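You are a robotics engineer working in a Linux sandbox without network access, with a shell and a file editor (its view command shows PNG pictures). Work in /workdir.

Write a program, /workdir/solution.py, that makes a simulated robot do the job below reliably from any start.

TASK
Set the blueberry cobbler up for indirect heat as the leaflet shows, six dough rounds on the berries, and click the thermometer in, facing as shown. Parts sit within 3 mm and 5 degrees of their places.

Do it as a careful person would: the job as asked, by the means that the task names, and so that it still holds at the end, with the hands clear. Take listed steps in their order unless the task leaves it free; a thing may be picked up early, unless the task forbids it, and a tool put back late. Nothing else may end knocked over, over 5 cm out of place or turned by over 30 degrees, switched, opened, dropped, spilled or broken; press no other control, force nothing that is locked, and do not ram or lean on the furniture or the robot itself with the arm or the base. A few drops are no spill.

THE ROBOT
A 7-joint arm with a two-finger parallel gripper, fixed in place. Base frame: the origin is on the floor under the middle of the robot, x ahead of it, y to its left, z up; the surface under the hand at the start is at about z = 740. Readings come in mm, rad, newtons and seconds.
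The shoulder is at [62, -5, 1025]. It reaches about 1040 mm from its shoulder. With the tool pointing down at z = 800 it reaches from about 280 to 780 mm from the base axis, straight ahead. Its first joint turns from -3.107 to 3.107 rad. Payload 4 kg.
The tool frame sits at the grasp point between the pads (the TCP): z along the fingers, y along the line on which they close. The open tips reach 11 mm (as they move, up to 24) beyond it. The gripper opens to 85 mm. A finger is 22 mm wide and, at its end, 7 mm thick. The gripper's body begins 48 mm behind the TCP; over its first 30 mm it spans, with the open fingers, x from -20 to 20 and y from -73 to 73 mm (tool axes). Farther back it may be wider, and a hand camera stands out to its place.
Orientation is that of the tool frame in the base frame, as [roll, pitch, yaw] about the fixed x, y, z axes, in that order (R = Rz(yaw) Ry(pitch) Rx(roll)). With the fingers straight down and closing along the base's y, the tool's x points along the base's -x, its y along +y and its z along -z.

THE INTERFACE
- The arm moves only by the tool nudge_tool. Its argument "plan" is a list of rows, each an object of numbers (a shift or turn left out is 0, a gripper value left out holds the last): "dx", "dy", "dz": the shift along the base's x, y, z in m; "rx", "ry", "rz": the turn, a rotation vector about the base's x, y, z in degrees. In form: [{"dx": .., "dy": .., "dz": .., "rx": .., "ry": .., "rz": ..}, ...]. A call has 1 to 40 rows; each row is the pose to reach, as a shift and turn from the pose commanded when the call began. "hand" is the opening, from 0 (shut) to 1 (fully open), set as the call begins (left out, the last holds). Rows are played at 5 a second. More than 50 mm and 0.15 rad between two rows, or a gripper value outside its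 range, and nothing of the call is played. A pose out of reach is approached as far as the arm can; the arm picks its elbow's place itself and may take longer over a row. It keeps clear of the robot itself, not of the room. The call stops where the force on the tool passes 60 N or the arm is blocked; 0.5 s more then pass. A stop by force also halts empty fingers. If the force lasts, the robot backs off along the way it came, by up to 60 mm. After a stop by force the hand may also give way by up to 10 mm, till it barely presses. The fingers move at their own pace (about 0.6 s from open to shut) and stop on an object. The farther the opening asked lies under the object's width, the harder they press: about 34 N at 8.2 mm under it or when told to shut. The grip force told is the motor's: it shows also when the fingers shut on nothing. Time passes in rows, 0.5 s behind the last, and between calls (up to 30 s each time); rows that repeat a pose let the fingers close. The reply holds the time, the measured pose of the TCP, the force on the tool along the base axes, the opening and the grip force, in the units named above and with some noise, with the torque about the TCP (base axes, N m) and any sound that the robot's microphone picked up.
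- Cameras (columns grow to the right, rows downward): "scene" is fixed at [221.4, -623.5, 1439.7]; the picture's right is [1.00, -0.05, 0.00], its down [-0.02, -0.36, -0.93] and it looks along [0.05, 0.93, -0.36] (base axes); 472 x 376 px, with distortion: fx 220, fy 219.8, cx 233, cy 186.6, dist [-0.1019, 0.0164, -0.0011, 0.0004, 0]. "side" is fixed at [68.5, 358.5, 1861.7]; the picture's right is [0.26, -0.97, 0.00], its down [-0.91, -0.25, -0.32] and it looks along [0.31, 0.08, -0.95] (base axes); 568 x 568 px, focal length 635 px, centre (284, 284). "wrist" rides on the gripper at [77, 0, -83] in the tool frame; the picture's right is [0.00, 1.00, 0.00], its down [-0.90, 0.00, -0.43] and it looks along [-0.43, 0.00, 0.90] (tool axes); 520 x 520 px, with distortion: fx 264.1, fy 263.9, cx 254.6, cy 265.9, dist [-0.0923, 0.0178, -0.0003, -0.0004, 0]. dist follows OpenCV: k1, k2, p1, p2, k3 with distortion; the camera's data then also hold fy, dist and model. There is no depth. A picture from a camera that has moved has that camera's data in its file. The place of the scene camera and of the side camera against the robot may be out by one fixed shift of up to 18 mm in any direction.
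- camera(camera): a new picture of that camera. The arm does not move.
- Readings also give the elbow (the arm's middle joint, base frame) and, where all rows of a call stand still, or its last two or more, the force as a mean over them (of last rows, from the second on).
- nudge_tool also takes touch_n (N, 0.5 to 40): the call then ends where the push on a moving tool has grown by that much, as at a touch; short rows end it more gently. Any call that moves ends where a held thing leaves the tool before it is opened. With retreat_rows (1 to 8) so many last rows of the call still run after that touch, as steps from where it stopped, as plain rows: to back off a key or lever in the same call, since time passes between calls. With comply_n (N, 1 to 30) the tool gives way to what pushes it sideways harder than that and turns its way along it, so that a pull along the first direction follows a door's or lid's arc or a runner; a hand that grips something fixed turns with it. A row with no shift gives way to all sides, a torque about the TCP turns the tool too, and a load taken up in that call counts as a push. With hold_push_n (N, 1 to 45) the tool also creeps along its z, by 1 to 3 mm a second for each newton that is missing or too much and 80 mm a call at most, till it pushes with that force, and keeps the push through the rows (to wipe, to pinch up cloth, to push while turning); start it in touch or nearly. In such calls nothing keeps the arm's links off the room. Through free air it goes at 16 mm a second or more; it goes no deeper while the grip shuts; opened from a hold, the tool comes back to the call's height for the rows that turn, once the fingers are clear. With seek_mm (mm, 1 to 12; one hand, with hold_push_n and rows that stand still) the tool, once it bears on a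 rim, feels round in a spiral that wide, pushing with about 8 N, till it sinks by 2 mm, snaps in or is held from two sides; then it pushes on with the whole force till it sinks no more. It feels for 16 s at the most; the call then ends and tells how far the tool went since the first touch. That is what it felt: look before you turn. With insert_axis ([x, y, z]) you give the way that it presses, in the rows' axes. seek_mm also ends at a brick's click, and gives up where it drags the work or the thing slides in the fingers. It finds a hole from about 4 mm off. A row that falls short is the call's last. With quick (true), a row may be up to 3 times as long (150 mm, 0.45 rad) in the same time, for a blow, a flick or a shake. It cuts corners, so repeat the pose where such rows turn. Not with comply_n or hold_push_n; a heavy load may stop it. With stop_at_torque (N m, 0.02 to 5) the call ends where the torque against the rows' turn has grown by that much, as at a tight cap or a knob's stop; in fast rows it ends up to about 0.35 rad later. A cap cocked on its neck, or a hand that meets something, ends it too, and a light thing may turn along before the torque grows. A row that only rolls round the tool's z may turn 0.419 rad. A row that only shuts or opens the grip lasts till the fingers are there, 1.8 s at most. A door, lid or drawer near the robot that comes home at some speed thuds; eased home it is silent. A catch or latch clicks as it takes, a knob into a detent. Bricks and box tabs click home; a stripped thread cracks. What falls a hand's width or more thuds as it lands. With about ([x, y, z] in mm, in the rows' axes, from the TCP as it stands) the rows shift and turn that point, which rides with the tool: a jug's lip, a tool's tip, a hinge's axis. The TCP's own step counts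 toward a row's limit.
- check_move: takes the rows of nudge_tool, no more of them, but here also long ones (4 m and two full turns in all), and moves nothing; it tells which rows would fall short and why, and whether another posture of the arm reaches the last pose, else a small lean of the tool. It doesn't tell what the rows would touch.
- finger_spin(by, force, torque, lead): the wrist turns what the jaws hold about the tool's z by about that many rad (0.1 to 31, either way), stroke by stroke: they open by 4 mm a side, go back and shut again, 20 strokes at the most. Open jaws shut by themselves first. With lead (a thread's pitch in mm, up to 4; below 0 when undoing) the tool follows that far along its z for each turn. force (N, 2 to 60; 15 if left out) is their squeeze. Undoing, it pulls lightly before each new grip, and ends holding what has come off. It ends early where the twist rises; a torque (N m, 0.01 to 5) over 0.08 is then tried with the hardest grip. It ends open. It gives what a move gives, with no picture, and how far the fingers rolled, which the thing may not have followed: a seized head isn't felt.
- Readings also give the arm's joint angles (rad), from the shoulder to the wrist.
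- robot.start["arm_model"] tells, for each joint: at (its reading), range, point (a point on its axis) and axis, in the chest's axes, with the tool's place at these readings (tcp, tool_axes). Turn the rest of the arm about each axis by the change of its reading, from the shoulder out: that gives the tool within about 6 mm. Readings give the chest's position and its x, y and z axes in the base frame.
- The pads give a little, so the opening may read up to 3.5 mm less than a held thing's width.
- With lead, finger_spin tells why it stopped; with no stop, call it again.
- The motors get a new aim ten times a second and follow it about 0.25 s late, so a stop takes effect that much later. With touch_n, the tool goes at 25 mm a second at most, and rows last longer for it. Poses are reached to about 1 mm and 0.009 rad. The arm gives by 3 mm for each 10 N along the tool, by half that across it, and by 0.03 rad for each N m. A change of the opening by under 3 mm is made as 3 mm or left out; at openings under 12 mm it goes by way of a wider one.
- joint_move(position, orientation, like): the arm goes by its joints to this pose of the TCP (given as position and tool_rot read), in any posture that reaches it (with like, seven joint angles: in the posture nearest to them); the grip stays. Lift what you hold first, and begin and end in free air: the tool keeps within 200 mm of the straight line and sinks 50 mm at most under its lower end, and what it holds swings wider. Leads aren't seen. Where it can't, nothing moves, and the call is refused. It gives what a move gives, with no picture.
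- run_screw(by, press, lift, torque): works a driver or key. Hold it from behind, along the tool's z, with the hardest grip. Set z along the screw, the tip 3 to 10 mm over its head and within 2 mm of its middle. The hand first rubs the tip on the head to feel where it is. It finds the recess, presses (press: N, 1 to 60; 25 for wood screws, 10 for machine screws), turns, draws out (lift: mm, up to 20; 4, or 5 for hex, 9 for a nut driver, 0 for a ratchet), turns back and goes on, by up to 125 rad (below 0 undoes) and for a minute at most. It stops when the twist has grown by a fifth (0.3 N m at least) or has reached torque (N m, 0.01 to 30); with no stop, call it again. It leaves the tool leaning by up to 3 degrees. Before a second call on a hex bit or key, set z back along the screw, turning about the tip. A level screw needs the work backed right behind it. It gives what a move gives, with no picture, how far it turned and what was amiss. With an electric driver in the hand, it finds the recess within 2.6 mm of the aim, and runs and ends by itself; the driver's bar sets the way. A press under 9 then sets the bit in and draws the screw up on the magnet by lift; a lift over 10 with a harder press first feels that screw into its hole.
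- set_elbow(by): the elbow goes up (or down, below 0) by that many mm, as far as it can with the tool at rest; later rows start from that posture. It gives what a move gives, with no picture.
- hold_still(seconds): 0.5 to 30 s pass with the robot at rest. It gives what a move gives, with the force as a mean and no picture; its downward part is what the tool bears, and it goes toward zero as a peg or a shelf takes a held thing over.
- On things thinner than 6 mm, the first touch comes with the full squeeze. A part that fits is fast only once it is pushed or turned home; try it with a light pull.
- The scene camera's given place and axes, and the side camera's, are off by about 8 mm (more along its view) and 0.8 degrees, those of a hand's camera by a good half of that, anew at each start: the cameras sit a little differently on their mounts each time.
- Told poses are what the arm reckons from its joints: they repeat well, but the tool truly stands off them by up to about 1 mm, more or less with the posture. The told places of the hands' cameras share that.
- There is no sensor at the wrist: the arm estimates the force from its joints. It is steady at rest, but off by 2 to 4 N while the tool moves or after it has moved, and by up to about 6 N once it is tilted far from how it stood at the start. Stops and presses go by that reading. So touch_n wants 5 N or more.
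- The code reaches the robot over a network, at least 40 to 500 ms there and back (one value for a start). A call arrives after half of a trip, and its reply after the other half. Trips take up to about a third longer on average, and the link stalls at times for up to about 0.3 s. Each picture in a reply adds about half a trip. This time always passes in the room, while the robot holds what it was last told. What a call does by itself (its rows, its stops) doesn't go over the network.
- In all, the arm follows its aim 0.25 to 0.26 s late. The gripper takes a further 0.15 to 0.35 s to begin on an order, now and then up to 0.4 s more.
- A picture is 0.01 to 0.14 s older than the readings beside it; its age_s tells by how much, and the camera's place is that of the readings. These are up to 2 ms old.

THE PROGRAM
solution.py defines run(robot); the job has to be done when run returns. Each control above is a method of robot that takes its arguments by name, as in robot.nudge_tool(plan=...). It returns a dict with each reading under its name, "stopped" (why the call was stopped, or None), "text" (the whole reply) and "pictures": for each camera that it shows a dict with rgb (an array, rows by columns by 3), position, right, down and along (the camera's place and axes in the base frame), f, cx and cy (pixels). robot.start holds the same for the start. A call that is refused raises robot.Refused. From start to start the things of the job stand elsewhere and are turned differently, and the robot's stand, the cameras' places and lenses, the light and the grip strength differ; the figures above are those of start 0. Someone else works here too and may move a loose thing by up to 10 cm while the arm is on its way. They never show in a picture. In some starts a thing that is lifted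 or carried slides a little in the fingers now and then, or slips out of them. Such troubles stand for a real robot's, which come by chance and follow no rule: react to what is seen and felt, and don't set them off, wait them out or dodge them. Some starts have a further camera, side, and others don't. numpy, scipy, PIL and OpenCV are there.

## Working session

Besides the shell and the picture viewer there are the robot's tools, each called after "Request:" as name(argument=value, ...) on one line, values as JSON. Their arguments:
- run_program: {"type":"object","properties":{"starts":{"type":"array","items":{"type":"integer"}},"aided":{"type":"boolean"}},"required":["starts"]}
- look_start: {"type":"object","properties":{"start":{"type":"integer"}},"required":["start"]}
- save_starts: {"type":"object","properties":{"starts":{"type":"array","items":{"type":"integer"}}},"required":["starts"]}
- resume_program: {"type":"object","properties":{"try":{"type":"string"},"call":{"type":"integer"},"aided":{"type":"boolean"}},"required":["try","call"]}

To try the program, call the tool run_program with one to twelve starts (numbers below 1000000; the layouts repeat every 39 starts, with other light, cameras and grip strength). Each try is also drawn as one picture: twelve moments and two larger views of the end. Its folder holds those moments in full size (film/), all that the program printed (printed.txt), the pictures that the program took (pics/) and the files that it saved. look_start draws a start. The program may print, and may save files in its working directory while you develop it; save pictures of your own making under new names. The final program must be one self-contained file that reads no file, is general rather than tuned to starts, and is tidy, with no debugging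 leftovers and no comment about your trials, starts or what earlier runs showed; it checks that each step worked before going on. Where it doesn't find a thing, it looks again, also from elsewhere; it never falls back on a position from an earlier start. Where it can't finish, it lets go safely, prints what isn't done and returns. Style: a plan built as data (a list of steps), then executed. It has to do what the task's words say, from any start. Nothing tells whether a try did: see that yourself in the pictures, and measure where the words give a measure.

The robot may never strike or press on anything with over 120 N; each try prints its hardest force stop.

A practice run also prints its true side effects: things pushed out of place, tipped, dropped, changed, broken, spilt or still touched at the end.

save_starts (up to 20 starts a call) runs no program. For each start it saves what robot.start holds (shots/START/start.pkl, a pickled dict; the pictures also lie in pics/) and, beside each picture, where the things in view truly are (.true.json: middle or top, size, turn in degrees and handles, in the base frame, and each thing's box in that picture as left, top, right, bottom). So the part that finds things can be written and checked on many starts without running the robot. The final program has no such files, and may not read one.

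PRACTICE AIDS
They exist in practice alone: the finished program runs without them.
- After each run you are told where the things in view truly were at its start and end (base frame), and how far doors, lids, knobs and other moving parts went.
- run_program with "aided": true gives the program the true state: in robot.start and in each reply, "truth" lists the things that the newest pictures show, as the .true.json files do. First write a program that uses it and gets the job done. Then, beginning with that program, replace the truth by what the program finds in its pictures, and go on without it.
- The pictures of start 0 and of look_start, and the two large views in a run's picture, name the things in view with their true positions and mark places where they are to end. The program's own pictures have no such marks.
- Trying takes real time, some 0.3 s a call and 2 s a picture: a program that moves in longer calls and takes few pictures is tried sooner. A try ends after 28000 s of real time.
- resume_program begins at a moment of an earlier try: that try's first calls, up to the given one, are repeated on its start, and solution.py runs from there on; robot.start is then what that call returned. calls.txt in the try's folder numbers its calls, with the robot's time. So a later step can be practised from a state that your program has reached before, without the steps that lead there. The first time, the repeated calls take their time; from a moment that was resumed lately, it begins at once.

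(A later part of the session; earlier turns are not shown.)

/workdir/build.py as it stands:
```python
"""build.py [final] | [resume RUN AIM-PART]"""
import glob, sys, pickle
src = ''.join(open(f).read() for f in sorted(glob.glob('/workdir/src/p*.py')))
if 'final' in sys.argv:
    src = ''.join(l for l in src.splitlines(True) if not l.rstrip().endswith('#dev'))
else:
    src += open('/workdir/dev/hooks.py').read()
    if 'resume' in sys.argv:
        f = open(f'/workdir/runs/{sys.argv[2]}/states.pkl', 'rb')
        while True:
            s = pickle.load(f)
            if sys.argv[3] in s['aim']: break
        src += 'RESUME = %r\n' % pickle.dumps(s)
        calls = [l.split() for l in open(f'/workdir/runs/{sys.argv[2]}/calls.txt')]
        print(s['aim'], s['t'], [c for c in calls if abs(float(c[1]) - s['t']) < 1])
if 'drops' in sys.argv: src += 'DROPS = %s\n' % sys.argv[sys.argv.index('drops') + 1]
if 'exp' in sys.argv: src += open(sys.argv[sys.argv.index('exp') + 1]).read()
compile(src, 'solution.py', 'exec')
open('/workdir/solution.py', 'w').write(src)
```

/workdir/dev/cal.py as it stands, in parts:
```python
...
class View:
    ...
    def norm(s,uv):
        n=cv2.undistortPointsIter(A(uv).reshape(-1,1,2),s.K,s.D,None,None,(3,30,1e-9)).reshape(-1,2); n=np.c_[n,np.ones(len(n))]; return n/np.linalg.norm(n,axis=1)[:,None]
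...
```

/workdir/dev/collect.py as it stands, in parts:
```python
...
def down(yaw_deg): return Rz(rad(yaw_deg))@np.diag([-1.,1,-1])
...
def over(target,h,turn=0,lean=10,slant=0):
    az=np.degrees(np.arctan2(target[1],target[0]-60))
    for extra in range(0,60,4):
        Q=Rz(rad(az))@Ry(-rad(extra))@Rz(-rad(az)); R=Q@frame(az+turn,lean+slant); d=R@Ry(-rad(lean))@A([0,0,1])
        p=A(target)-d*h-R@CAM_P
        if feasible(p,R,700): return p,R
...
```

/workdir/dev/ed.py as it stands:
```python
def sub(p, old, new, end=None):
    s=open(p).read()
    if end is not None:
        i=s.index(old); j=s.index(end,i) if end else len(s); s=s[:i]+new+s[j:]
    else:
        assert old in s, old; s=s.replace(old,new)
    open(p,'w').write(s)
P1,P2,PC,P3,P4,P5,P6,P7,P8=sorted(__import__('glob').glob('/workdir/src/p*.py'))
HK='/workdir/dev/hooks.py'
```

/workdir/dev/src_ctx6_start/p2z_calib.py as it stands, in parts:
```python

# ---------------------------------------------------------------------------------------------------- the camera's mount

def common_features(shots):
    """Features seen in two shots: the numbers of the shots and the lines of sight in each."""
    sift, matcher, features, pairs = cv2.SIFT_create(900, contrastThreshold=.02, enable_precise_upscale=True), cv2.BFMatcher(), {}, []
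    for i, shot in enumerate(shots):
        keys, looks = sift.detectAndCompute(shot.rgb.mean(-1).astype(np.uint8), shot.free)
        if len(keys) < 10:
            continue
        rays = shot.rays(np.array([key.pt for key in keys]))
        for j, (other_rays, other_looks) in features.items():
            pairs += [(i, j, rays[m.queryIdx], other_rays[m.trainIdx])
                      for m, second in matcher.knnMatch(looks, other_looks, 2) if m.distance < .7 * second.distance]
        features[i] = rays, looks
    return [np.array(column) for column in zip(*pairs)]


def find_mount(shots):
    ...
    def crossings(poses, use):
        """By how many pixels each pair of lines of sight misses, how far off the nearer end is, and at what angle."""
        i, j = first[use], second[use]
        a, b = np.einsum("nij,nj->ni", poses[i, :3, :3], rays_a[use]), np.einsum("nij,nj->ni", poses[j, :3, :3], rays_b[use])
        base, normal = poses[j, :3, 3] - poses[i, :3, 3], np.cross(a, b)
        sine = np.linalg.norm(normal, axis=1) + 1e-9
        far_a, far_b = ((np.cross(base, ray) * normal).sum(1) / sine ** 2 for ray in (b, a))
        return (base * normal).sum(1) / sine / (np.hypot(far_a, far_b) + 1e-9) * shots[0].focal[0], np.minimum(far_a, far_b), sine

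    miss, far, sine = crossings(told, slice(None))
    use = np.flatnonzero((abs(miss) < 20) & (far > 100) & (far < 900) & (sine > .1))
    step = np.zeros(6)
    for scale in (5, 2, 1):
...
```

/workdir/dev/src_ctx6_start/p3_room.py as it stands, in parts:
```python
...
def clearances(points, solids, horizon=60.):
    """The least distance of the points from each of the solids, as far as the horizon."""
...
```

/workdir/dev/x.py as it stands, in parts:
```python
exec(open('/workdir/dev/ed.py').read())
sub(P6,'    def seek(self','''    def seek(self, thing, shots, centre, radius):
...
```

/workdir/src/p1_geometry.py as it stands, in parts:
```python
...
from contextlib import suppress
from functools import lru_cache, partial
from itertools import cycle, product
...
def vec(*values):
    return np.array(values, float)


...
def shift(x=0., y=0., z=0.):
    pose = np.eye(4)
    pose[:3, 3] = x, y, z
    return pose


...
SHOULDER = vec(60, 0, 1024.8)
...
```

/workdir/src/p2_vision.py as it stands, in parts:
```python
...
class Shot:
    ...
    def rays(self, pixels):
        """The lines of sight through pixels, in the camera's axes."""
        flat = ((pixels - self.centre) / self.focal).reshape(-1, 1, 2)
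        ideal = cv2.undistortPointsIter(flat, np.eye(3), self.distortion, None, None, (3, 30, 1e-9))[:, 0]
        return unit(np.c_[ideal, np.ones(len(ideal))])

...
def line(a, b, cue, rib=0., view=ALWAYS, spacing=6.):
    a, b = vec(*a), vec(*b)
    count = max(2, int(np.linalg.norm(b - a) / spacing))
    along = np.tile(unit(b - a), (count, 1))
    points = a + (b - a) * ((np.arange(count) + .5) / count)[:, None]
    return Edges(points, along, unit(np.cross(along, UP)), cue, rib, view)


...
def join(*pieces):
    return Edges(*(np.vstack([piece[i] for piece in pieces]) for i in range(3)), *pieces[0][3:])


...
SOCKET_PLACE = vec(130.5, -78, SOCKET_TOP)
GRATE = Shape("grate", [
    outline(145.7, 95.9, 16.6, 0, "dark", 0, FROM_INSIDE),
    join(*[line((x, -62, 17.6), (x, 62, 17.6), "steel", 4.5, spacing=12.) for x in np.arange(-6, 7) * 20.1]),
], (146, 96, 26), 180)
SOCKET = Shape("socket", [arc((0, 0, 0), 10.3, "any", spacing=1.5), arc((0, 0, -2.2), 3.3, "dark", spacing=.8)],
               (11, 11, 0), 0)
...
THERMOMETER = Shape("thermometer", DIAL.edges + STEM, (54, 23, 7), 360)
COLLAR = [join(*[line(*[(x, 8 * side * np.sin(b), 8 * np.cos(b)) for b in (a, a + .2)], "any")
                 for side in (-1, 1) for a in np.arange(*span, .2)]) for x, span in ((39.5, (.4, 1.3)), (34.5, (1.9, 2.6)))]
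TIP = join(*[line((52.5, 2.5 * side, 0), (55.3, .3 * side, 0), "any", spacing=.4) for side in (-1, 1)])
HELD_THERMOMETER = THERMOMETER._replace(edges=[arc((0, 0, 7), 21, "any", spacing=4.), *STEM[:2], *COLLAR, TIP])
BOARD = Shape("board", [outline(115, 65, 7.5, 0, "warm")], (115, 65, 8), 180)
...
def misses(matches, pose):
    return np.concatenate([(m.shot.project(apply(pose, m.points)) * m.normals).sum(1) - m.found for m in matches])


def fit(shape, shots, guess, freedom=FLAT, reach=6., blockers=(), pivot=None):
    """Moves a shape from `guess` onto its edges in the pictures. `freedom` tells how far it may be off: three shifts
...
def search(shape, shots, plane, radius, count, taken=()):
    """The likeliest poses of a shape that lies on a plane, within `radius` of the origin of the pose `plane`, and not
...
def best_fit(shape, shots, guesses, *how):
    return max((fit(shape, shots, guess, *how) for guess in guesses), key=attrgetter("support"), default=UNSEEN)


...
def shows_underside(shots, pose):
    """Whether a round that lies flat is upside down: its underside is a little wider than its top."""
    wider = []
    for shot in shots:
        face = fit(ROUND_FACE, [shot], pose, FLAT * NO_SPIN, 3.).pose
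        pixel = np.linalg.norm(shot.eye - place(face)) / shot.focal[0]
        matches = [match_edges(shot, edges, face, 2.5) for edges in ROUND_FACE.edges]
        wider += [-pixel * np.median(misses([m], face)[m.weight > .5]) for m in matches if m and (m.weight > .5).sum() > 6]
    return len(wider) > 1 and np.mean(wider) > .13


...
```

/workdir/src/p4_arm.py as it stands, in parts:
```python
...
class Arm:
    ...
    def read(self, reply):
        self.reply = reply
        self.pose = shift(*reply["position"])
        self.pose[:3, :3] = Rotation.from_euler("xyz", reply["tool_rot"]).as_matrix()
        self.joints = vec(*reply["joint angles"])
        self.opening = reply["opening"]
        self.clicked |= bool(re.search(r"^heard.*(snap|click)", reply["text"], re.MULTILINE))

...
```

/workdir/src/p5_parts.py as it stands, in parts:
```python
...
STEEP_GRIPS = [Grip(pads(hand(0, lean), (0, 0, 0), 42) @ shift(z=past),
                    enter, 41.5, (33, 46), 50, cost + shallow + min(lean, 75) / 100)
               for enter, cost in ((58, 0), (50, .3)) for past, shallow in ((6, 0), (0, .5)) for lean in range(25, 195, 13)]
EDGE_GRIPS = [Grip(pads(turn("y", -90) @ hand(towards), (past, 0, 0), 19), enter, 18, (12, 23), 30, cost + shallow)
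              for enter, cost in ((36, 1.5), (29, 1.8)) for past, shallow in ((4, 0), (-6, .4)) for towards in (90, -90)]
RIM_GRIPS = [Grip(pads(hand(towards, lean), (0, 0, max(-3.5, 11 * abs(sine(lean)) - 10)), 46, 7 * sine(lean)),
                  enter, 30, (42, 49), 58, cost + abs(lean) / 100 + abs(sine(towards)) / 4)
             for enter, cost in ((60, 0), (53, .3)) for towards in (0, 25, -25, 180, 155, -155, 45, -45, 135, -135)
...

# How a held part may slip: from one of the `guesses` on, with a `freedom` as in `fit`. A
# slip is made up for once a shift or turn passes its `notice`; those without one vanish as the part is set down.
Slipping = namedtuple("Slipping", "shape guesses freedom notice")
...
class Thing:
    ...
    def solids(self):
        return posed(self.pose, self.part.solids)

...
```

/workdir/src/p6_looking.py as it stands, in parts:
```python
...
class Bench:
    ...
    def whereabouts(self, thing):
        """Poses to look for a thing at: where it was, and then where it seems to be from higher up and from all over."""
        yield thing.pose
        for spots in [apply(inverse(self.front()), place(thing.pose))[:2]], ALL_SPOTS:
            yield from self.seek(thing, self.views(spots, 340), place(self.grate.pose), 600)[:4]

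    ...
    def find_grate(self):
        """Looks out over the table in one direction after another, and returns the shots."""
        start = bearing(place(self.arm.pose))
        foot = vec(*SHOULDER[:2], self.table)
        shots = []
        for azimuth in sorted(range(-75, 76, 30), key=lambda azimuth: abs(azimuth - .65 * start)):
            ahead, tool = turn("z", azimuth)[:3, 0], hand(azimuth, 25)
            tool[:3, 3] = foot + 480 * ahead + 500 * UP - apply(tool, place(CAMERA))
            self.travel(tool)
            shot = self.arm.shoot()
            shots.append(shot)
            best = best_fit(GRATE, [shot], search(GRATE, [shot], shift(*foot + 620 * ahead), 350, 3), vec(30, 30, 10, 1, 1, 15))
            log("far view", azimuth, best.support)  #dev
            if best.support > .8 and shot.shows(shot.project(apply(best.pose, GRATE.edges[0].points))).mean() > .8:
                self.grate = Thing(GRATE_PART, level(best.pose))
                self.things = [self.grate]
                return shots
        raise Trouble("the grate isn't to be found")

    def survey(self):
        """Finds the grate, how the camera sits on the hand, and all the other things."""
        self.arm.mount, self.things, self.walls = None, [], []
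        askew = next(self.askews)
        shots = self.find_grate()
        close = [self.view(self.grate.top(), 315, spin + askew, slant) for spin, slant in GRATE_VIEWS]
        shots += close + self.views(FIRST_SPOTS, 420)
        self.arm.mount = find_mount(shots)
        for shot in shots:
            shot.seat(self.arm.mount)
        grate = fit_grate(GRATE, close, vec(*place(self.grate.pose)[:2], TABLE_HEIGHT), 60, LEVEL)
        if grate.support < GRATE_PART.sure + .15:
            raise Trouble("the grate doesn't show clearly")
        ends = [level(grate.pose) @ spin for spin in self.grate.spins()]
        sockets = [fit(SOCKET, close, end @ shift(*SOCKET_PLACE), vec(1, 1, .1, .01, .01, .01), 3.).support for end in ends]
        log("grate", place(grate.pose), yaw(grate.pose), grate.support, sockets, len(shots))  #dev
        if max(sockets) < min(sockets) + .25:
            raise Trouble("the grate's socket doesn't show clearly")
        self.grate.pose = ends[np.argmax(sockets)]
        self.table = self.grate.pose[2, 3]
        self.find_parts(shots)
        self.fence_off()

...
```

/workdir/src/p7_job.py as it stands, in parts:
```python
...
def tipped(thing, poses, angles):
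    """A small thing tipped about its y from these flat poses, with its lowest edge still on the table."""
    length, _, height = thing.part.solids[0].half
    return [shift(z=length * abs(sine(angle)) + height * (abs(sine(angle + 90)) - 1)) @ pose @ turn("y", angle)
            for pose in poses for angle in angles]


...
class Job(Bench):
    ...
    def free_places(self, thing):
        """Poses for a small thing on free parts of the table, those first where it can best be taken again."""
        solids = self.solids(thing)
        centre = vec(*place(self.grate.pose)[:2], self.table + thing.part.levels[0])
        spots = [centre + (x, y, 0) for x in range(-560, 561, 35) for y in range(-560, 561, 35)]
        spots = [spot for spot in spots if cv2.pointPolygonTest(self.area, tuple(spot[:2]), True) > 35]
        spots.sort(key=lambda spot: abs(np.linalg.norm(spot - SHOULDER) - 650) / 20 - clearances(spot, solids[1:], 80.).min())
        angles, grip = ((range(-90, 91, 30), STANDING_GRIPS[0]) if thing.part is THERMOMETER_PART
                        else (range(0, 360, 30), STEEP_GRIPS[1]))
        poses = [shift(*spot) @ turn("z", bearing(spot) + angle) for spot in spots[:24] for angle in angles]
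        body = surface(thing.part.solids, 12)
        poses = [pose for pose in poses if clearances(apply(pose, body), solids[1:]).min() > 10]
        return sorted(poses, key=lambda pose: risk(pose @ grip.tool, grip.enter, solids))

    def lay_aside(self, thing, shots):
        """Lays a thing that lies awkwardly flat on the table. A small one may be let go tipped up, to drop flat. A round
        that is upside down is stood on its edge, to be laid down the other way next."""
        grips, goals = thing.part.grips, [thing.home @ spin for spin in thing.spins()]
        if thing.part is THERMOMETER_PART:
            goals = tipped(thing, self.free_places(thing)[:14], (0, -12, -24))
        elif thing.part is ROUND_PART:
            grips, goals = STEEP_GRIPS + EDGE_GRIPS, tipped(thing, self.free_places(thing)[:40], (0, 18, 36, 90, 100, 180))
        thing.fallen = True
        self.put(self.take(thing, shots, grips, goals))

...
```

```bash
cd /workdir && cp -r src dev/src_ctx8_start && cat > dev/tidy1.py <<'EOF'
exec(open('/workdir/dev/ed.py').read())
sub(P1,"from functools import lru_cache, partial","from functools import lru_cache")
sub(P2,'''COLLAR = [join(*[line(*[(x, 8 * side * np.sin(b), 8 * np.cos(b)) for b in (a, a + .2)], "any")
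                 for side in (-1, 1) for a in np.arange(*span, .2)]) for x, span in ((39.5, (.4, 1.3)), (34.5, (1.9, 2.6)))]
''','''COLLAR = [join(*[line(*[(x, 8 * side * np.sin(b), 8 * np.cos(b)) for b in (a, a + .2)], "any")
                 for side in (-1, 1) for a in np.arange(*span, .2)])
          for x, span in ((39.5, (.4, 1.3)), (34.5, (1.9, 2.6)))]
''')
sub(P2,'''        wider += [-pixel * np.median(misses([m], face)[m.weight > .5]) for m in matches if m and (m.weight > .5).sum() > 6]
''','''        wider += [-pixel * np.median(misses([m], face)[m.weight > .5])
                  for m in matches if m and (m.weight > .5).sum() > 6]
''')
sub(PC,"# ---------------------------------------------------------------------------------------------------- the camera's mount","# ---------------------------------------------------------------------------------------------------- camera mount")
sub(PC,'''    sift, matcher, features, pairs = cv2.SIFT_create(900, contrastThreshold=.02, enable_precise_upscale=True), cv2.BFMatcher(), {}, []
''','''    sift, matcher = cv2.SIFT_create(900, contrastThreshold=.02, enable_precise_upscale=True), cv2.BFMatcher()
    features, pairs = {}, []
''')
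sub(PC,'''        a, b = np.einsum("nij,nj->ni", poses[i, :3, :3], rays_a[use]), np.einsum("nij,nj->ni", poses[j, :3, :3], rays_b[use])
''','''        a, b = (np.einsum("nij,nj->ni", poses[k, :3, :3], rays[use]) for k, rays in ((i, rays_a), (j, rays_b)))
''')
sub(PC,'''        sine = np.linalg.norm(normal, axis=1) + 1e-9
        far_a, far_b = ((np.cross(base, ray) * normal).sum(1) / sine ** 2 for ray in (b, a))
        return (base * normal).sum(1) / sine / (np.hypot(far_a, far_b) + 1e-9) * shots[0].focal[0], np.minimum(far_a, far_b), sine

    miss, far, sine = crossings(told, slice(None))
    use = np.flatnonzero((abs(miss) < 20) & (far > 100) & (far < 900) & (sine > .1))
''','''        spread = np.linalg.norm(normal, axis=1) + 1e-9
        far_a, far_b = ((np.cross(base, ray) * normal).sum(1) / spread ** 2 for ray in (b, a))
        pixels = (base * normal).sum(1) / spread / (np.hypot(far_a, far_b) + 1e-9) * shots[0].focal[0]
        return pixels, np.minimum(far_a, far_b), spread

    miss, far, spread = crossings(told, slice(None))
    use = np.flatnonzero((abs(miss) < 20) & (far > 100) & (far < 900) & (spread > .1))
''')
sub(P5,'''               for enter, cost in ((58, 0), (50, .3)) for past, shallow in ((6, 0), (0, .5)) for lean in range(25, 195, 13)]
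''','''               for enter, cost in ((58, 0), (50, .3)) for past, shallow in ((6, 0), (0, .5))
               for lean in range(25, 195, 13)]
''')
sub(P5,'''              for enter, cost in ((36, 1.5), (29, 1.8)) for past, shallow in ((4, 0), (-6, .4)) for towards in (90, -90)]
''','''              for enter, cost in ((36, 1.5), (29, 1.8)) for past, shallow in ((4, 0), (-6, .4))
              for towards in (90, -90)]
''')
sub(P6,'''"""Poses to look for a thing at: where it was, and then where it seems to be from higher up and from all over."""''',
'''"""Poses to look for a thing at: where it was, then where it seems to be from higher up and from all over."""''')
sub(P6,'''            best = best_fit(GRATE, [shot], search(GRATE, [shot], shift(*foot + 620 * ahead), 350, 3), vec(30, 30, 10, 1, 1, 15))
''','''            guesses = search(GRATE, [shot], shift(*foot + 620 * ahead), 350, 3)
            best = best_fit(GRATE, [shot], guesses, vec(30, 30, 10, 1, 1, 15))
''')
sub(P6,'''        sockets = [fit(SOCKET, close, end @ shift(*SOCKET_PLACE), vec(1, 1, .1, .01, .01, .01), 3.).support for end in ends]
''','''        sockets = [fit(SOCKET, close, end @ shift(*SOCKET_PLACE), vec(1, 1, .1, .01, .01, .01), 3.).support
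                   for end in ends]
''')
sub(P7,'''        spots.sort(key=lambda spot: abs(np.linalg.norm(spot - SHOULDER) - 650) / 20 - clearances(spot, solids[1:], 80.).min())
''','''        spots.sort(key=lambda spot: abs(np.linalg.norm(spot - SHOULDER) - 650) / 20
                   - clearances(spot, solids[1:], 80.).min())
''')
sub(P7,'''        """Lays a thing that lies awkwardly flat on the table. A small one may be let go tipped up, to drop flat. A round
        that is upside down is stood on its edge, to be laid down the other way next."""''',
'''        """Lays a thing that lies awkwardly flat on the table. A small one may be let go tipped up, to drop flat.
        A round that is upside down is stood on its edge, to be laid down the other way next."""''')
sub(P7,'''            grips, goals = STEEP_GRIPS + EDGE_GRIPS, tipped(thing, self.free_places(thing)[:40], (0, 18, 36, 90, 100, 180))
''','''            grips = STEEP_GRIPS + EDGE_GRIPS
            goals = tipped(thing, self.free_places(thing)[:40], (0, 18, 36, 90, 100, 180))
''')
sub(P5,'''# How a held part may slip: from one of the `guesses` on, with a `freedom` as in `fit`. A
# slip is made up for once a shift or turn passes its `notice`; those without one vanish as the part is set down.''',
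'''# How a held part may slip: from one of the `guesses` on, with a `freedom` as in `fit`. A slip is made up for once a
# shift or turn passes its `notice`; those without one vanish as the part is set down.''')
EOF
python3 dev/tidy1.py && python3 build.py final && python3 dev/lint.py; cat dev/hooks.py | head -150
```

```text
# ---- dev hooks
import pickle, time, os
np.set_printoptions(precision=1, suppress=True, linewidth=250)
DEV = dict(n=0, truth=[], arm=None, log=None)
RESUME = None
def fmt(v):
    if isinstance(v, (float, np.floating)): return '%.2f' % v
    if isinstance(v, (tuple, list)): return '(' + ' '.join(fmt(x) for x in v) + ')'
    return str(v)
def log(*a):
    if DEV['log'] is None: DEV['log'] = open('log.txt', 'a')
    DEV['log'].write(' '.join(fmt(x) for x in a) + '\n'); DEV['log'].flush()
_print = print
def print(*a):
    _print(*a); log('!!', *a)
def dev_shot(arm, reply, shot):
    DEV['n'] += 1; DEV['truth'] = reply.get('truth') or []
    pic = dict(reply['pictures']['wrist']); pic['rgb'] = cv2.imencode('.png', pic['rgb'])[1]
    with open('shots.pkl', 'ab') as f: pickle.dump(dict(n=DEV['n'], pic=pic, opening=arm.opening, mount=arm.mount, truth=DEV['truth'], tool=arm.pose, t=arm.reply['time_s']), f)
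def dev_nudge(arm, poses, options):
    if arm.reply['elbow'][2] < 1080 and gap(poses[0], poses[-1])[0] > 30: log('    elbow', arm.reply['elbow'], arm.joints)
    r = arm.reply; heard = [l for l in r['text'].splitlines() if l.startswith('heard')]
    if r['stopped'] or heard or 'out of reach' in r['text']:
        log('    nudge', r['time_s'], str(r['stopped'])[:50], heard, 'reach!' * ('out of reach' in r['text']), gap(arm.pose, poses[-1]), r['wrist_force'], r['opening'], r['gripper_force'])
def true_of(thing, pose):
    key = {'heat shield': 'shield', 'dough round': 'round', 'grate': 'baking', 'block': 'stand'}.get(thing.name, thing.name)
    mid = apply(pose, {'thermometer': (15.5, 0, 0), 'leaflet': (0, 96, 132), 'grate': (0, 0, 17), 'dough round': (0, 0, 0)}.get(thing.name, (0, 0, thing.part.shape.size[2] / 2)))
    L = [t for t in DEV['truth'] if key in t['name']]
    if not L: return ''
    t = min(L, key=lambda t: np.linalg.norm(mid - t['centre']))
    return 'err %s yaw %.1f truetilt %s' % (mid - t['centre'], 0 if thing.name == 'dough round' else wrap(2 * (yaw(pose) - t['yaw'] - 90 * (thing.name == 'thermometer'))) / 2, t['tilt'])
def dev_truth(tag, thing):
    log('  #%d' % DEV['n'], tag, thing.name, place(thing.pose), 'tilt %.1f' % tilt(thing.pose), true_of(thing, thing.pose))
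def dev_seek(thing, sightings):
    log('    seek', thing.name, sorted([s.support for s in sightings])[::-1][:6])
def dev_hold(job, before, seen):
    h = job.hold
    log('  #%d' % DEV['n'], 'hold', seen, job.arm.opening, job.arm.reply['gripper_force'], true_of(h.thing, h.thing.pose))
    with open('holds.pkl', 'ab') as f: pickle.dump(dict(n=DEV['n'], kind='hold', name=h.thing.name, expected=job.arm.pose @ before, seen=h.thing.pose), f)
def dev_extra(job, kind):
    job.arm.shoot(); h = job.hold
    log('  #%d' % DEV['n'], kind, true_of(h.thing, job.arm.pose @ h.offset))
    with open('holds.pkl', 'ab') as f: pickle.dump(dict(n=DEV['n'], kind=kind, name=h.thing.name, expected=job.arm.pose @ h.offset, grate=job.grate.pose), f)
def dev_inspect(job, thing, sighting):
    DEV.setdefault('seen', {}); key = (thing.name, thing.spot); m = job.miss(thing)
    if abs(DEV['seen'].get(key, -9) - m) < .5 and sighting.support > thing.part.sure: return
    DEV['seen'][key] = m
    log('  #%d' % DEV['n'], 'sits', thing.name, thing.spot, sighting.support, 'miss', job.miss(thing), (place(thing.pose) - place(job.places_of(thing)[0]))[:2], true_of(thing, sighting.pose))
PARTS = {p.shape.name: p for p in (GRATE_PART, SHIELD_PART, TRIVET_PART, DISH_PART, ROUND_PART, THERMOMETER_PART, BOARD_PART, BLOCK_PART, LEAFLET_PART)}
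def dev_step(job, step):
    log('==', step and step.aim, 't', job.arm.reply['time_s'])
    state = dict(aim=step and step.aim, t=job.arm.reply['time_s'], mount=job.arm.mount, table=job.table, area=job.area, walls=[tuple(w) for w in job.walls], things=[(t.name, t.pose, t.spot) for t in job.things])
    with open('states.pkl', 'ab') as f: pickle.dump(state, f)
def dev_start(job, plan):
    if RESUME is None: return plan
    s = pickle.loads(RESUME); job.arm.mount = s['mount']; job.table = s['table']; job.area = s['area'].reshape(-1, 2); job.walls = [Solid(*w) for w in s['walls']]
    for n, pose, spot in s['things']:
        t = Thing(PARTS[n], pose); t.spot = spot; t.home = pose; job.things.append(t)
    job.grate = job.things[0]
    return plan[[p.aim for p in plan].index(s['aim']):]
DROPS = {}
def dev_drag(job, thing):
    if DROPS.get('drag') and thing.part is DISH_PART and not DEV.get('dragged'):
        DEV['dragged'] = 1; tv, = job.all_of(TRIVET_PART); P = tv.turned_like(job.front()); job.arm.set_opening(0)
        s = 1 if job.grate.pose[0, 3] % 2 < 1 else -1
        tool = lambda x: P @ pads(hand(90, 12), (s * x, -52, 22), 0)
        job.travel(shift(z=70) @ tool(122)); job.arm.go(tool(122), speed=50); job.arm.follow([tool(111.5)], 10)
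        job.arm.go(tool(124), shift(z=70) @ tool(124), speed=50); log('  DRAG')
def dev_drop(job, way):
    """DROPS: name -> how many of its carries are cut short by opening the fingers."""
    h = job.hold; arm = job.arm
    rng = DEV.setdefault('rng', np.random.default_rng(int(abs(job.grate.pose[0, 3]) * 1000) + DROPS.get('seed', 0)))
    done = DEV.setdefault('dropped', set())
    if id(h.thing) in done or rng.random() > DROPS.get(h.thing.name, 0): return
    done.add(id(h.thing)); k = int(rng.integers(2, 25))
    if not (arm.follow(way[:1]) and arm.follow(way[1:k + 1])): return job.see_hold()
    arm.nudge([blend(way[k - 1], way[k], 1 + min(1, 7 / (1e-6 + gap(way[k - 1], way[k])[1])))], hand=min(arm.opening + 14, 85) / FULL_OPENING)
    arm.nudge([arm.pose] * 3, hand=min(arm.opening + 6, 85) / FULL_OPENING)
    log('  DROP', h.thing.name, k, place(arm.pose @ h.offset) - (0, 0, job.table))
    job.give_up_hold()
```

Request:
run_program(starts=[73,74,75,76,77,78,79,80,81,82])

```text
start 73: the program ran to its end; ended at 544 s after 284 calls; force stops 0; side effects: none; picture: runs/047_start73/film.png
truly, at the start (base frame, mm): iron baking grate middle [556.0, 425.0, 757.0], turned -90.0 degrees; heat shield middle [540.0, 724.0, 750.0], turned 0.0 degrees; wire trivet middle [626.0, 44.0, 755.0], turned -173.0 degrees; blueberry dish middle [346.0, 117.0, 766.0], turned -84.0 degrees; dough round middle [308.0, 472.0, 758.0], turned -95.0 degrees; dough round middle [373.0, 608.0, 750.0], turned -176.0 degrees; dough round middle [382.0, 392.0, 758.0], turned -161.0 degrees; dough round middle [382.0, 465.0, 758.0], turned -26.0 degrees; dough round middle [496.0, 213.0, 750.0], turned 148.0 degrees; dough round middle [293.0, 401.0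, 758.0], turned -166.0 degrees; grate thermometer middle [357.0, 818.0, 748.0], turned 80.0 degrees; floured board middle [339.0, 393.0, 744.0], turned -95.0 degrees
truly, at the end (base frame, mm): iron baking grate middle [556.0, 425.0, 757.0], turned -90.0 degrees; heat shield middle [557.0, 438.0, 767.0], turned 90.0 degrees; wire trivet middle [556.0, 440.0, 776.0], turned -89.0 degrees; blueberry dish middle [557.0, 440.0, 817.0], turned 90.0 degrees; dough round middle [585.0, 495.0, 835.0], turned -109.0 degrees; dough round middle [529.0, 496.0, 835.0], turned 169.0 degrees; dough round middle [530.0, 384.0, 835.0], turned -169.0 degrees; dough round middle [585.0, 440.0, 835.0], turned -63.0 degrees; dough round middle [530.0, 440.0, 835.0], turned 131.0 degrees; dough round middle [584.0, 384.0, 835.0], turned 171.0 degrees; grate thermometer middle [478.0, 293.0, 798.0], turned -89.0 degrees; floured board middle [339.0, 393.0, 744.0], turned -95.0 degrees; leaflet middle [784.0, 498.0, 873.0], turned -90.0 degrees; wooden block middle [325.0, 685.0, 751.0], turned -90.0 degrees
Trouble with the dish on the trivet: the dish isn't where it was.
Done.

start 74: the program ran to its end; ended at 785 s after 354 calls; force stops 0; side effects: none; picture: runs/047_start74/film.png
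truly, at the start (base frame, mm): iron baking grate middle [494.0, 422.0, 757.0], turned 84.0 degrees; heat shield middle [493.0, 724.0, 750.0], turned 4.0 degrees; wire trivet middle [525.0, 131.0, 755.0], turned -96.0 degrees; blueberry dish middle [317.0, 27.0, 766.0], turned 101.0 degrees; dough round middle [317.0, 345.0, 758.0], turned -25.0 degrees; dough round middle [325.0, 837.0, 750.0], turned -174.0 degrees; dough round middle [242.0, 364.0, 758.0], turned -113.0 degrees; dough round middle [289.0, 591.0, 750.0], turned -51.0 degrees; dough round middle [330.0, 413.0, 758.0], turned 5.0 degrees; dough round middle [274.0, 239.0, 750.0], turned -137.0 degrees; grate thermometer middle [238.0, 422.0, 756.0], turned 36.0 degrees; floured board middle [293.0, 411.0, 744.0], turned -87.0 degrees; wooden block middle [275.0, 685.0, 751.0], turned -90.0 degrees
truly, at the end (base frame, mm): iron baking grate middle [494.0, 422.0, 757.0], turned 84.0 degrees; heat shield middle [492.0, 408.0, 767.0], turned 84.0 degrees; wire trivet middle [492.0, 408.0, 776.0], turned -96.0 degrees; blueberry dish middle [490.0, 409.0, 817.0], turned -95.0 degrees; dough round middle [458.0, 356.0, 835.0], turned -39.0 degrees; dough round middle [519.0, 405.0, 835.0], turned 102.0 degrees; dough round middle [469.0, 467.0, 835.0], turned -142.0 degrees; dough round middle [525.0, 462.0, 835.0], turned -80.0 degrees; dough round middle [464.0, 411.0, 835.0], turned -46.0 degrees; dough round middle [514.0, 350.0, 835.0], turned -128.0 degrees; grate thermometer middle [585.0, 545.0, 798.0], turned 84.0 degrees; floured board middle [293.0, 411.0, 744.0], turned -87.0 degrees; leaflet middle [761.0, 452.0, 873.0], turned -85.0 degrees; wooden block middle [275.0, 685.0, 751.0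], turned -90.0 degrees
Trouble with the front middle dough round: the dough round isn't in the fingers.
Done.

start 75: the program ran to its end; ended at 602 s after 318 calls; force stops 0; side effects: none; picture: runs/047_start75/film.png
truly, at the start (base frame, mm): iron baking grate middle [516.0, -443.0, 757.0], turned -179.0 degrees; heat shield middle [803.0, -411.0, 750.0], turned 179.0 degrees; wire trivet middle [157.0, -461.0, 755.0], turned -7.0 degrees; blueberry dish middle [237.0, -260.0, 766.0], turned -180.0 degrees; dough round middle [624.0, -203.0, 758.0], turned -179.0 degrees; dough round middle [541.0, -163.0, 755.0], turned -64.0 degrees; dough round middle [423.0, -151.0, 750.0], turned 157.0 degrees; dough round middle [645.0, -268.0, 758.0], turned 143.0 degrees; dough round middle [704.0, -192.0, 750.0], turned 24.0 degrees; dough round middle [463.0, -265.0, 758.0], turned -101.0 degrees; grate thermometer middle [892.0, -244.0, 748.0], turned -39.0 degrees; gas valve middle [-50.0, -435.0, 764.0], turned -146.0 degrees; gas valve middle [-50.0, -365.0, 764.0], turned -163.0 degrees; gas valve middle [-50.0, -295.0, 764.0], turned 180.0 degrees; sealing washer middle [-135.0, -423.0, 762.0], turned -180.0 degrees; sealing washer middle [-135.0, -365.0, 762.0], turned -180.0 degrees
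truly, at the end (base frame, mm): iron baking grate middle [516.0, -443.0, 757.0], turned -179.0 degrees; heat shield middle [531.0, -443.0, 767.0], turned -179.0 degrees; wire trivet middle [531.0, -443.0, 776.0], turned 1.0 degrees; blueberry dish middle [530.0, -442.0, 817.0], turned 1.0 degrees; dough round middle [474.0, -470.0, 835.0], turned 159.0 degrees; dough round middle [474.0, -415.0, 835.0], turned -70.0 degrees; dough round middle [529.0, -415.0, 835.0], turned 112.0 degrees; dough round middle [587.0, -469.0, 835.0], turned 128.0 degrees; dough round middle [530.0, -471.0, 835.0], turned -43.0 degrees; dough round middle [585.0, -413.0, 835.0], turned -108.0 degrees; grate thermometer middle [384.0, -367.0, 798.0], turned -179.0 degrees; floured board middle [549.0, -240.0, 744.0], turned -179.0 degrees; leaflet middle [541.0, -688.0, 873.0], turned 177.0 degrees; wooden block middle [785.0, -225.0, 751.0], turned -180.0 degrees
Trouble with the back right dough round: the dough round isn't where it was.
Done.

start 76: the program ran to its end; ended at 558 s after 262 calls; force stops 0; side effects: none; picture: runs/047_start76/film.png
truly, at the start (base frame, mm): iron baking grate middle [523.0, -423.0, 757.0], turned -179.0 degrees; heat shield middle [827.0, -486.0, 750.0], turned -93.0 degrees; wire trivet middle [98.0, -585.0, 755.0], turned -89.0 degrees; blueberry dish middle [143.0, -268.0, 766.0], turned 179.0 degrees; dough round middle [638.0, -194.0, 754.0], turned -108.0 degrees; dough round middle [555.0, -168.0, 755.0], turned -48.0 degrees; dough round middle [259.0, -425.0, 750.0], turned -54.0 degrees; dough round middle [719.0, -326.0, 750.0], turned 0.0 degrees; dough round middle [505.0, -280.0, 758.0], turned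 -88.0 degrees; dough round middle [429.0, -280.0, 758.0], turned -65.0 degrees; grate thermometer middle [831.0, -274.0, 748.0], turned -140.0 degrees; floured board middle [505.0, -243.0, 744.0], turned -180.0 degrees
truly, at the end (base frame, mm): iron baking grate middle [523.0, -423.0, 757.0], turned -179.0 degrees; heat shield middle [537.0, -424.0, 767.0], turned -179.0 degrees; wire trivet middle [538.0, -423.0, 776.0], turned 1.0 degrees; blueberry dish middle [537.0, -422.0, 817.0], turned 1.0 degrees; dough round middle [593.0, -395.0, 835.0], turned -138.0 degrees; dough round middle [482.0, -396.0, 835.0], turned -85.0 degrees; dough round middle [537.0, -396.0, 835.0], turned -69.0 degrees; dough round middle [538.0, -451.0, 835.0], turned -51.0 degrees; dough round middle [482.0, -451.0, 835.0], turned -80.0 degrees; dough round middle [595.0, -450.0, 835.0], turned -27.0 degrees; grate thermometer middle [391.0, -348.0, 798.0], turned -179.0 degrees; floured board middle [505.0, -243.0, 744.0], turned 180.0 degrees; wooden block middle [735.0, -225.0, 751.0], turned -180.0 degrees; leaflet middle [503.0, -670.0, 873.0], turned 180.0 degrees
Done.

start 77: the program ran to its end; ended at 596 s after 326 calls; force stops 0; side effects: none; picture: runs/047_start77/film.png
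truly, at the start (base frame, mm): iron baking grate middle [480.0, 435.0, 757.0], turned -90.0 degrees; heat shield middle [455.0, 704.0, 750.0], turned -166.0 degrees; wire trivet middle [566.0, 102.0, 755.0], turned -172.0 degrees; blueberry dish middle [307.0, 69.0, 766.0], turned 91.0 degrees; dough round middle [241.0, 614.0, 750.0], turned -176.0 degrees; dough round middle [236.0, 491.0, 758.0], turned -158.0 degrees; dough round middle [315.0, 369.0, 758.0], turned 174.0 degrees; dough round middle [305.0, 438.0, 758.0], turned 73.0 degrees; dough round middle [221.0, 369.0, 756.0], turned -10.0 degrees; dough round middle [291.0, 238.0, 750.0], turned 174.0 degrees; grate thermometer middle [332.0, 565.0, 755.0], turned 31.0 degrees; floured board middle [293.0, 455.0, 744.0], turned -90.0 degrees
truly, at the end (base frame, mm): iron baking grate middle [480.0, 435.0, 757.0], turned -90.0 degrees; heat shield middle [480.0, 450.0, 767.0], turned -90.0 degrees; wire trivet middle [481.0, 450.0, 776.0], turned -90.0 degrees; blueberry dish middle [482.0, 451.0, 817.0], turned -90.0 degrees; dough round middle [509.0, 394.0, 835.0], turned 154.0 degrees; dough round middle [454.0, 394.0, 835.0], turned 179.0 degrees; dough round middle [509.0, 506.0, 835.0], turned 168.0 degrees; dough round middle [508.0, 450.0, 835.0], turned 19.0 degrees; dough round middle [453.0, 507.0, 835.0], turned -101.0 degrees; dough round middle [453.0, 451.0, 835.0], turned 168.0 degrees; grate thermometer middle [402.0, 305.0, 798.0], turned -90.0 degrees; floured board middle [293.0, 455.0, 744.0], turned -90.0 degrees; leaflet middle [742.0, 476.0, 873.0], turned -100.0 degrees; wooden block middle [275.0, 685.0, 751.0], turned -90.0 degrees
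Done.

start 78: the program ran to its end; ended at 587 s after 303 calls; force stops 0; side effects: none; picture: runs/047_start78/film.png
truly, at the start (base frame, mm): iron baking grate middle [545.0, 508.0, 757.0], turned -91.0 degrees; heat shield middle [521.0, 812.0, 750.0], turned 176.0 degrees; wire trivet middle [638.0, 142.0, 755.0], turned -156.0 degrees; blueberry dish middle [369.0, 182.0, 766.0], turned -77.0 degrees; dough round middle [288.0, 606.0, 758.0], turned 1.0 degrees; dough round middle [308.0, 491.0, 758.0], turned -68.0 degrees; dough round middle [307.0, 415.0, 758.0], turned -45.0 degrees; dough round middle [388.0, 617.0, 755.0], turned 38.0 degrees; dough round middle [382.0, 491.0, 758.0], turned 1.0 degrees; dough round middle [381.0, 415.0, 758.0], turned 24.0 degrees; grate thermometer middle [289.0, 696.0, 748.0], turned -92.0 degrees; floured board middle [345.0, 491.0, 744.0], turned -91.0 degrees; gas valve middle [465.0, -100.0, 764.0], turned -73.0 degrees; leaflet middle [772.0, 498.0, 873.0], turned -93.0 degrees; gas valve middle [535.0, -100.0, 764.0], turned -56.0 degrees; gas valve middle [395.0, -100.0, 764.0], turned -90.0 degrees
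truly, at the end (base frame, mm): iron baking grate middle [545.0, 508.0, 757.0], turned -91.0 degrees; heat shield middle [546.0, 521.0, 767.0], turned 89.0 degrees; wire trivet middle [547.0, 521.0, 776.0], turned -91.0 degrees; blueberry dish middle [544.0, 522.0, 817.0], turned 89.0 degrees; dough round middle [518.0, 522.0, 835.0], turned -59.0 degrees; dough round middle [572.0, 521.0, 835.0], turned -107.0 degrees; dough round middle [572.0, 466.0, 835.0], turned -60.0 degrees; dough round middle [518.0, 580.0, 835.0], turned 27.0 degrees; dough round middle [516.0, 467.0, 835.0], turned 0.0 degrees; dough round middle [573.0, 577.0, 835.0], turned 76.0 degrees; grate thermometer middle [465.0, 378.0, 798.0], turned -91.0 degrees; floured board middle [345.0, 491.0, 744.0], turned -91.0 degrees; leaflet middle [772.0, 498.0, 873.0], turned -93.0 degrees; wooden block middle [325.0, 735.0, 751.0], turned -90.0 degrees
Done.

start 79: the program ran to its end; ended at 526 s after 288 calls; force stops 0; side effects: none; picture: runs/047_start79/film.png
truly, at the start (base frame, mm): iron baking grate middle [547.0, 419.0, 757.0], turned -88.0 degrees; heat shield middle [535.0, 743.0, 750.0], turned 102.0 degrees; wire trivet middle [596.0, 60.0, 755.0], turned 16.0 degrees; blueberry dish middle [358.0, 108.0, 766.0], turned -84.0 degrees; dough round middle [302.0, 572.0, 754.0], turned 134.0 degrees; dough round middle [489.0, 207.0, 750.0], turned -22.0 degrees; dough round middle [323.0, 341.0, 758.0], turned 121.0 degrees; dough round middle [342.0, 777.0, 750.0], turned 153.0 degrees; dough round middle [388.0, 507.0, 758.0], turned -54.0 degrees; dough round middle [586.0, 215.0, 750.0], turned -46.0 degrees; grate thermometer middle [394.0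, 569.0, 752.0], turned 6.0 degrees; floured board middle [341.0, 439.0, 744.0], turned -92.0 degrees
truly, at the end (base frame, mm): iron baking grate middle [547.0, 419.0, 757.0], turned -88.0 degrees; heat shield middle [548.0, 434.0, 767.0], turned 92.0 degrees; wire trivet middle [547.0, 434.0, 776.0], turned 92.0 degrees; blueberry dish middle [546.0, 433.0, 817.0], turned 92.0 degrees; dough round middle [517.0, 489.0, 835.0], turned 105.0 degrees; dough round middle [521.0, 377.0, 835.0], turned 1.0 degrees; dough round middle [518.0, 432.0, 835.0], turned 86.0 degrees; dough round middle [574.0, 434.0, 835.0], turned 99.0 degrees; dough round middle [576.0, 377.0, 835.0], turned -157.0 degrees; dough round middle [573.0, 491.0, 835.0], turned -21.0 degrees; grate thermometer middle [474.0, 286.0, 798.0], turned -88.0 degrees; floured board middle [341.0, 439.0, 744.0], turned -92.0 degrees; leaflet middle [797.0, 416.0, 873.0], turned -98.0 degrees; wooden block middle [325.0, 685.0, 751.0], turned -90.0 degrees
Done.

start 80: the program ran to its end; ended at 781 s after 388 calls; force stops 0; side effects: none; picture: runs/047_start80/film.png
truly, at the start (base frame, mm): iron baking grate middle [497.0, 439.0, 757.0], turned -92.0 degrees; heat shield middle [477.0, 698.0, 750.0], turned 0.0 degrees; wire trivet middle [508.0, 102.0, 755.0], turned -86.0 degrees; blueberry dish middle [315.0, 121.0, 766.0], turned -76.0 degrees; dough round middle [245.0, 613.0, 750.0], turned 101.0 degrees; dough round middle [228.0, 446.0, 758.0], turned 12.0 degrees; dough round middle [250.0, 365.0, 758.0], turned -44.0 degrees; dough round middle [321.0, 509.0, 758.0], turned 98.0 degrees; dough round middle [324.0, 441.0, 758.0], turned 2.0 degrees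; dough round middle [327.0, 318.0, 756.0], turned 55.0 degrees; grate thermometer middle [288.0, 808.0, 748.0], turned 145.0 degrees; floured board middle [287.0, 441.0, 744.0], turned -90.0 degrees; wooden block middle [275.0, 685.0, 751.0], turned -90.0 degrees
truly, at the end (base frame, mm): iron baking grate middle [497.0, 439.0, 757.0], turned -92.0 degrees; heat shield middle [497.0, 454.0, 767.0], turned 88.0 degrees; wire trivet middle [498.0, 454.0, 776.0], turned -92.0 degrees; blueberry dish middle [496.0, 453.0, 817.0], turned 88.0 degrees; dough round middle [523.0, 396.0, 835.0], turned 50.0 degrees; dough round middle [466.0, 399.0, 835.0], turned 26.0 degrees; dough round middle [470.0, 511.0, 835.0], turned -53.0 degrees; dough round middle [525.0, 452.0, 835.0], turned -139.0 degrees; dough round middle [526.0, 509.0, 835.0], turned -14.0 degrees; dough round middle [468.0, 454.0, 835.0], turned -2.0 degrees; grate thermometer middle [414.0, 311.0, 798.0], turned -92.0 degrees; floured board middle [287.0, 441.0, 744.0], turned -90.0 degrees; leaflet middle [747.0, 448.0, 873.0], turned -80.0 degrees; wooden block middle [275.0, 685.0, 751.0], turned -90.0 degrees
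Trouble with the back middle dough round: the dough round isn't in the fingers.
Trouble with the back right dough round: the dough round isn't where it was.
Done.

start 81: the program ran to its end; ended at 801 s after 369 calls; force stops 0; side effects: none; picture: runs/047_start81/film.png
truly, at the start (base frame, mm): iron baking grate middle [452.0, -446.0, 757.0], turned 177.0 degrees; heat shield middle [763.0, -410.0, 750.0], turned -86.0 degrees; wire trivet middle [146.0, -566.0, 755.0], turned -121.0 degrees; blueberry dish middle [204.0, -243.0, 766.0], turned 174.0 degrees; dough round middle [588.0, -182.0, 756.0], turned -6.0 degrees; dough round middle [481.0, -210.0, 758.0], turned -160.0 degrees; dough round middle [389.0, -185.0, 758.0], turned -49.0 degrees; dough round middle [598.0, -281.0, 757.0], turned 90.0 degrees; dough round middle [468.0, -293.0, 758.0], turned 88.0 degrees; dough round middle [401.0, -280.0, 758.0], turned -68.0 degrees; grate thermometer middle [841.0, -329.0, 767.0], turned 105.0 degrees; floured board middle [479.0, -247.0, 744.0], turned 177.0 degrees
truly, at the end (base frame, mm): iron baking grate middle [452.0, -446.0, 757.0], turned 177.0 degrees; heat shield middle [466.0, -446.0, 767.0], turned -3.0 degrees; wire trivet middle [466.0, -447.0, 776.0], turned 177.0 degrees; blueberry dish middle [466.0, -447.0, 817.0], turned -3.0 degrees; dough round middle [467.0, -418.0, 835.0], turned -33.0 degrees; dough round middle [464.0, -475.0, 835.0], turned 145.0 degrees; dough round middle [412.0, -416.0, 835.0], turned -29.0 degrees; dough round middle [523.0, -423.0, 835.0], turned 137.0 degrees; dough round middle [521.0, -478.0, 835.0], turned 77.0 degrees; dough round middle [408.0, -471.0, 835.0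], turned 4.0 degrees; grate thermometer middle [325.0, -362.0, 798.0], turned 178.0 degrees; floured board middle [479.0, -247.0, 744.0], turned 177.0 degrees; leaflet middle [503.0, -680.0, 873.0], turned 179.0 degrees; wooden block middle [735.0, -225.0, 751.0], turned -180.0 degrees
Done.

start 82: the program ran to its end; ended at 514 s after 283 calls; force stops 0; side effects: none; picture: runs/047_start82/film.png
truly, at the start (base frame, mm): iron baking grate middle [691.0, 158.0, 757.0], turned -91.0 degrees; heat shield middle [659.0, 466.0, 750.0], turned 96.0 degrees; wire trivet middle [792.0, -160.0, 755.0], turned -102.0 degrees; blueberry dish middle [488.0, -134.0, 766.0], turned -94.0 degrees; dough round middle [451.0, 314.0, 758.0], turned 25.0 degrees; dough round middle [425.0, 232.0, 757.0], turned 168.0 degrees; dough round middle [438.0, 85.0, 757.0], turned 72.0 degrees; dough round middle [511.0, 71.0, 754.0], turned 156.0 degrees; dough round middle [530.0, 205.0, 758.0], turned 2.0 degrees; dough round middle [443.0, 160.0, 758.0], turned 16.0 degrees; grate thermometer middle [456.0, 552.0, 748.0], turned -92.0 degrees; gas valve middle [545.0, -400.0, 764.0], turned -90.0 degrees; gas valve middle [615.0, -400.0, 764.0], turned -73.0 degrees; gas valve middle [685.0, -400.0, 764.0], turned -56.0 degrees; sealing washer middle [557.0, -485.0, 762.0], turned -90.0 degrees; sealing washer middle [615.0, -485.0, 762.0], turned -90.0 degrees
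truly, at the end (base frame, mm): iron baking grate middle [691.0, 158.0, 757.0], turned -91.0 degrees; heat shield middle [692.0, 172.0, 767.0], turned 89.0 degrees; wire trivet middle [692.0, 172.0, 776.0], turned -91.0 degrees; blueberry dish middle [692.0, 172.0, 817.0], turned 88.0 degrees; dough round middle [665.0, 229.0, 835.0], turned 23.0 degrees; dough round middle [662.0, 116.0, 835.0], turned 107.0 degrees; dough round middle [721.0, 227.0, 835.0], turned -170.0 degrees; dough round middle [720.0, 170.0, 835.0], turned 170.0 degrees; dough round middle [664.0, 172.0, 835.0], turned -14.0 degrees; dough round middle [718.0, 115.0, 835.0], turned 30.0 degrees; grate thermometer middle [610.0, 29.0, 798.0], turned -91.0 degrees; floured board middle [493.0, 205.0, 744.0], turned -90.0 degrees; leaflet middle [928.0, 212.0, 873.0], turned -84.0 degrees; wooden block middle [475.0, 435.0, 751.0], turned -90.0 degrees
Done.
```

```bash
cd /workdir; ls runs/047_start73 runs/047_start73/film | head -40; cp solution.py dev/final_047.py
```

```text
runs/047_start73:
calls.txt
film
film.png
pics
printed.txt
solution.py

runs/047_start73/film:
00_0s.png
01_26s.png
02_69s.png
03_88s.png
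04_115s.png
05_148s.png
06_189s.png
07_241s.png
08_305s.png
09_360s.png
10_451s.png
11_544s.png
```

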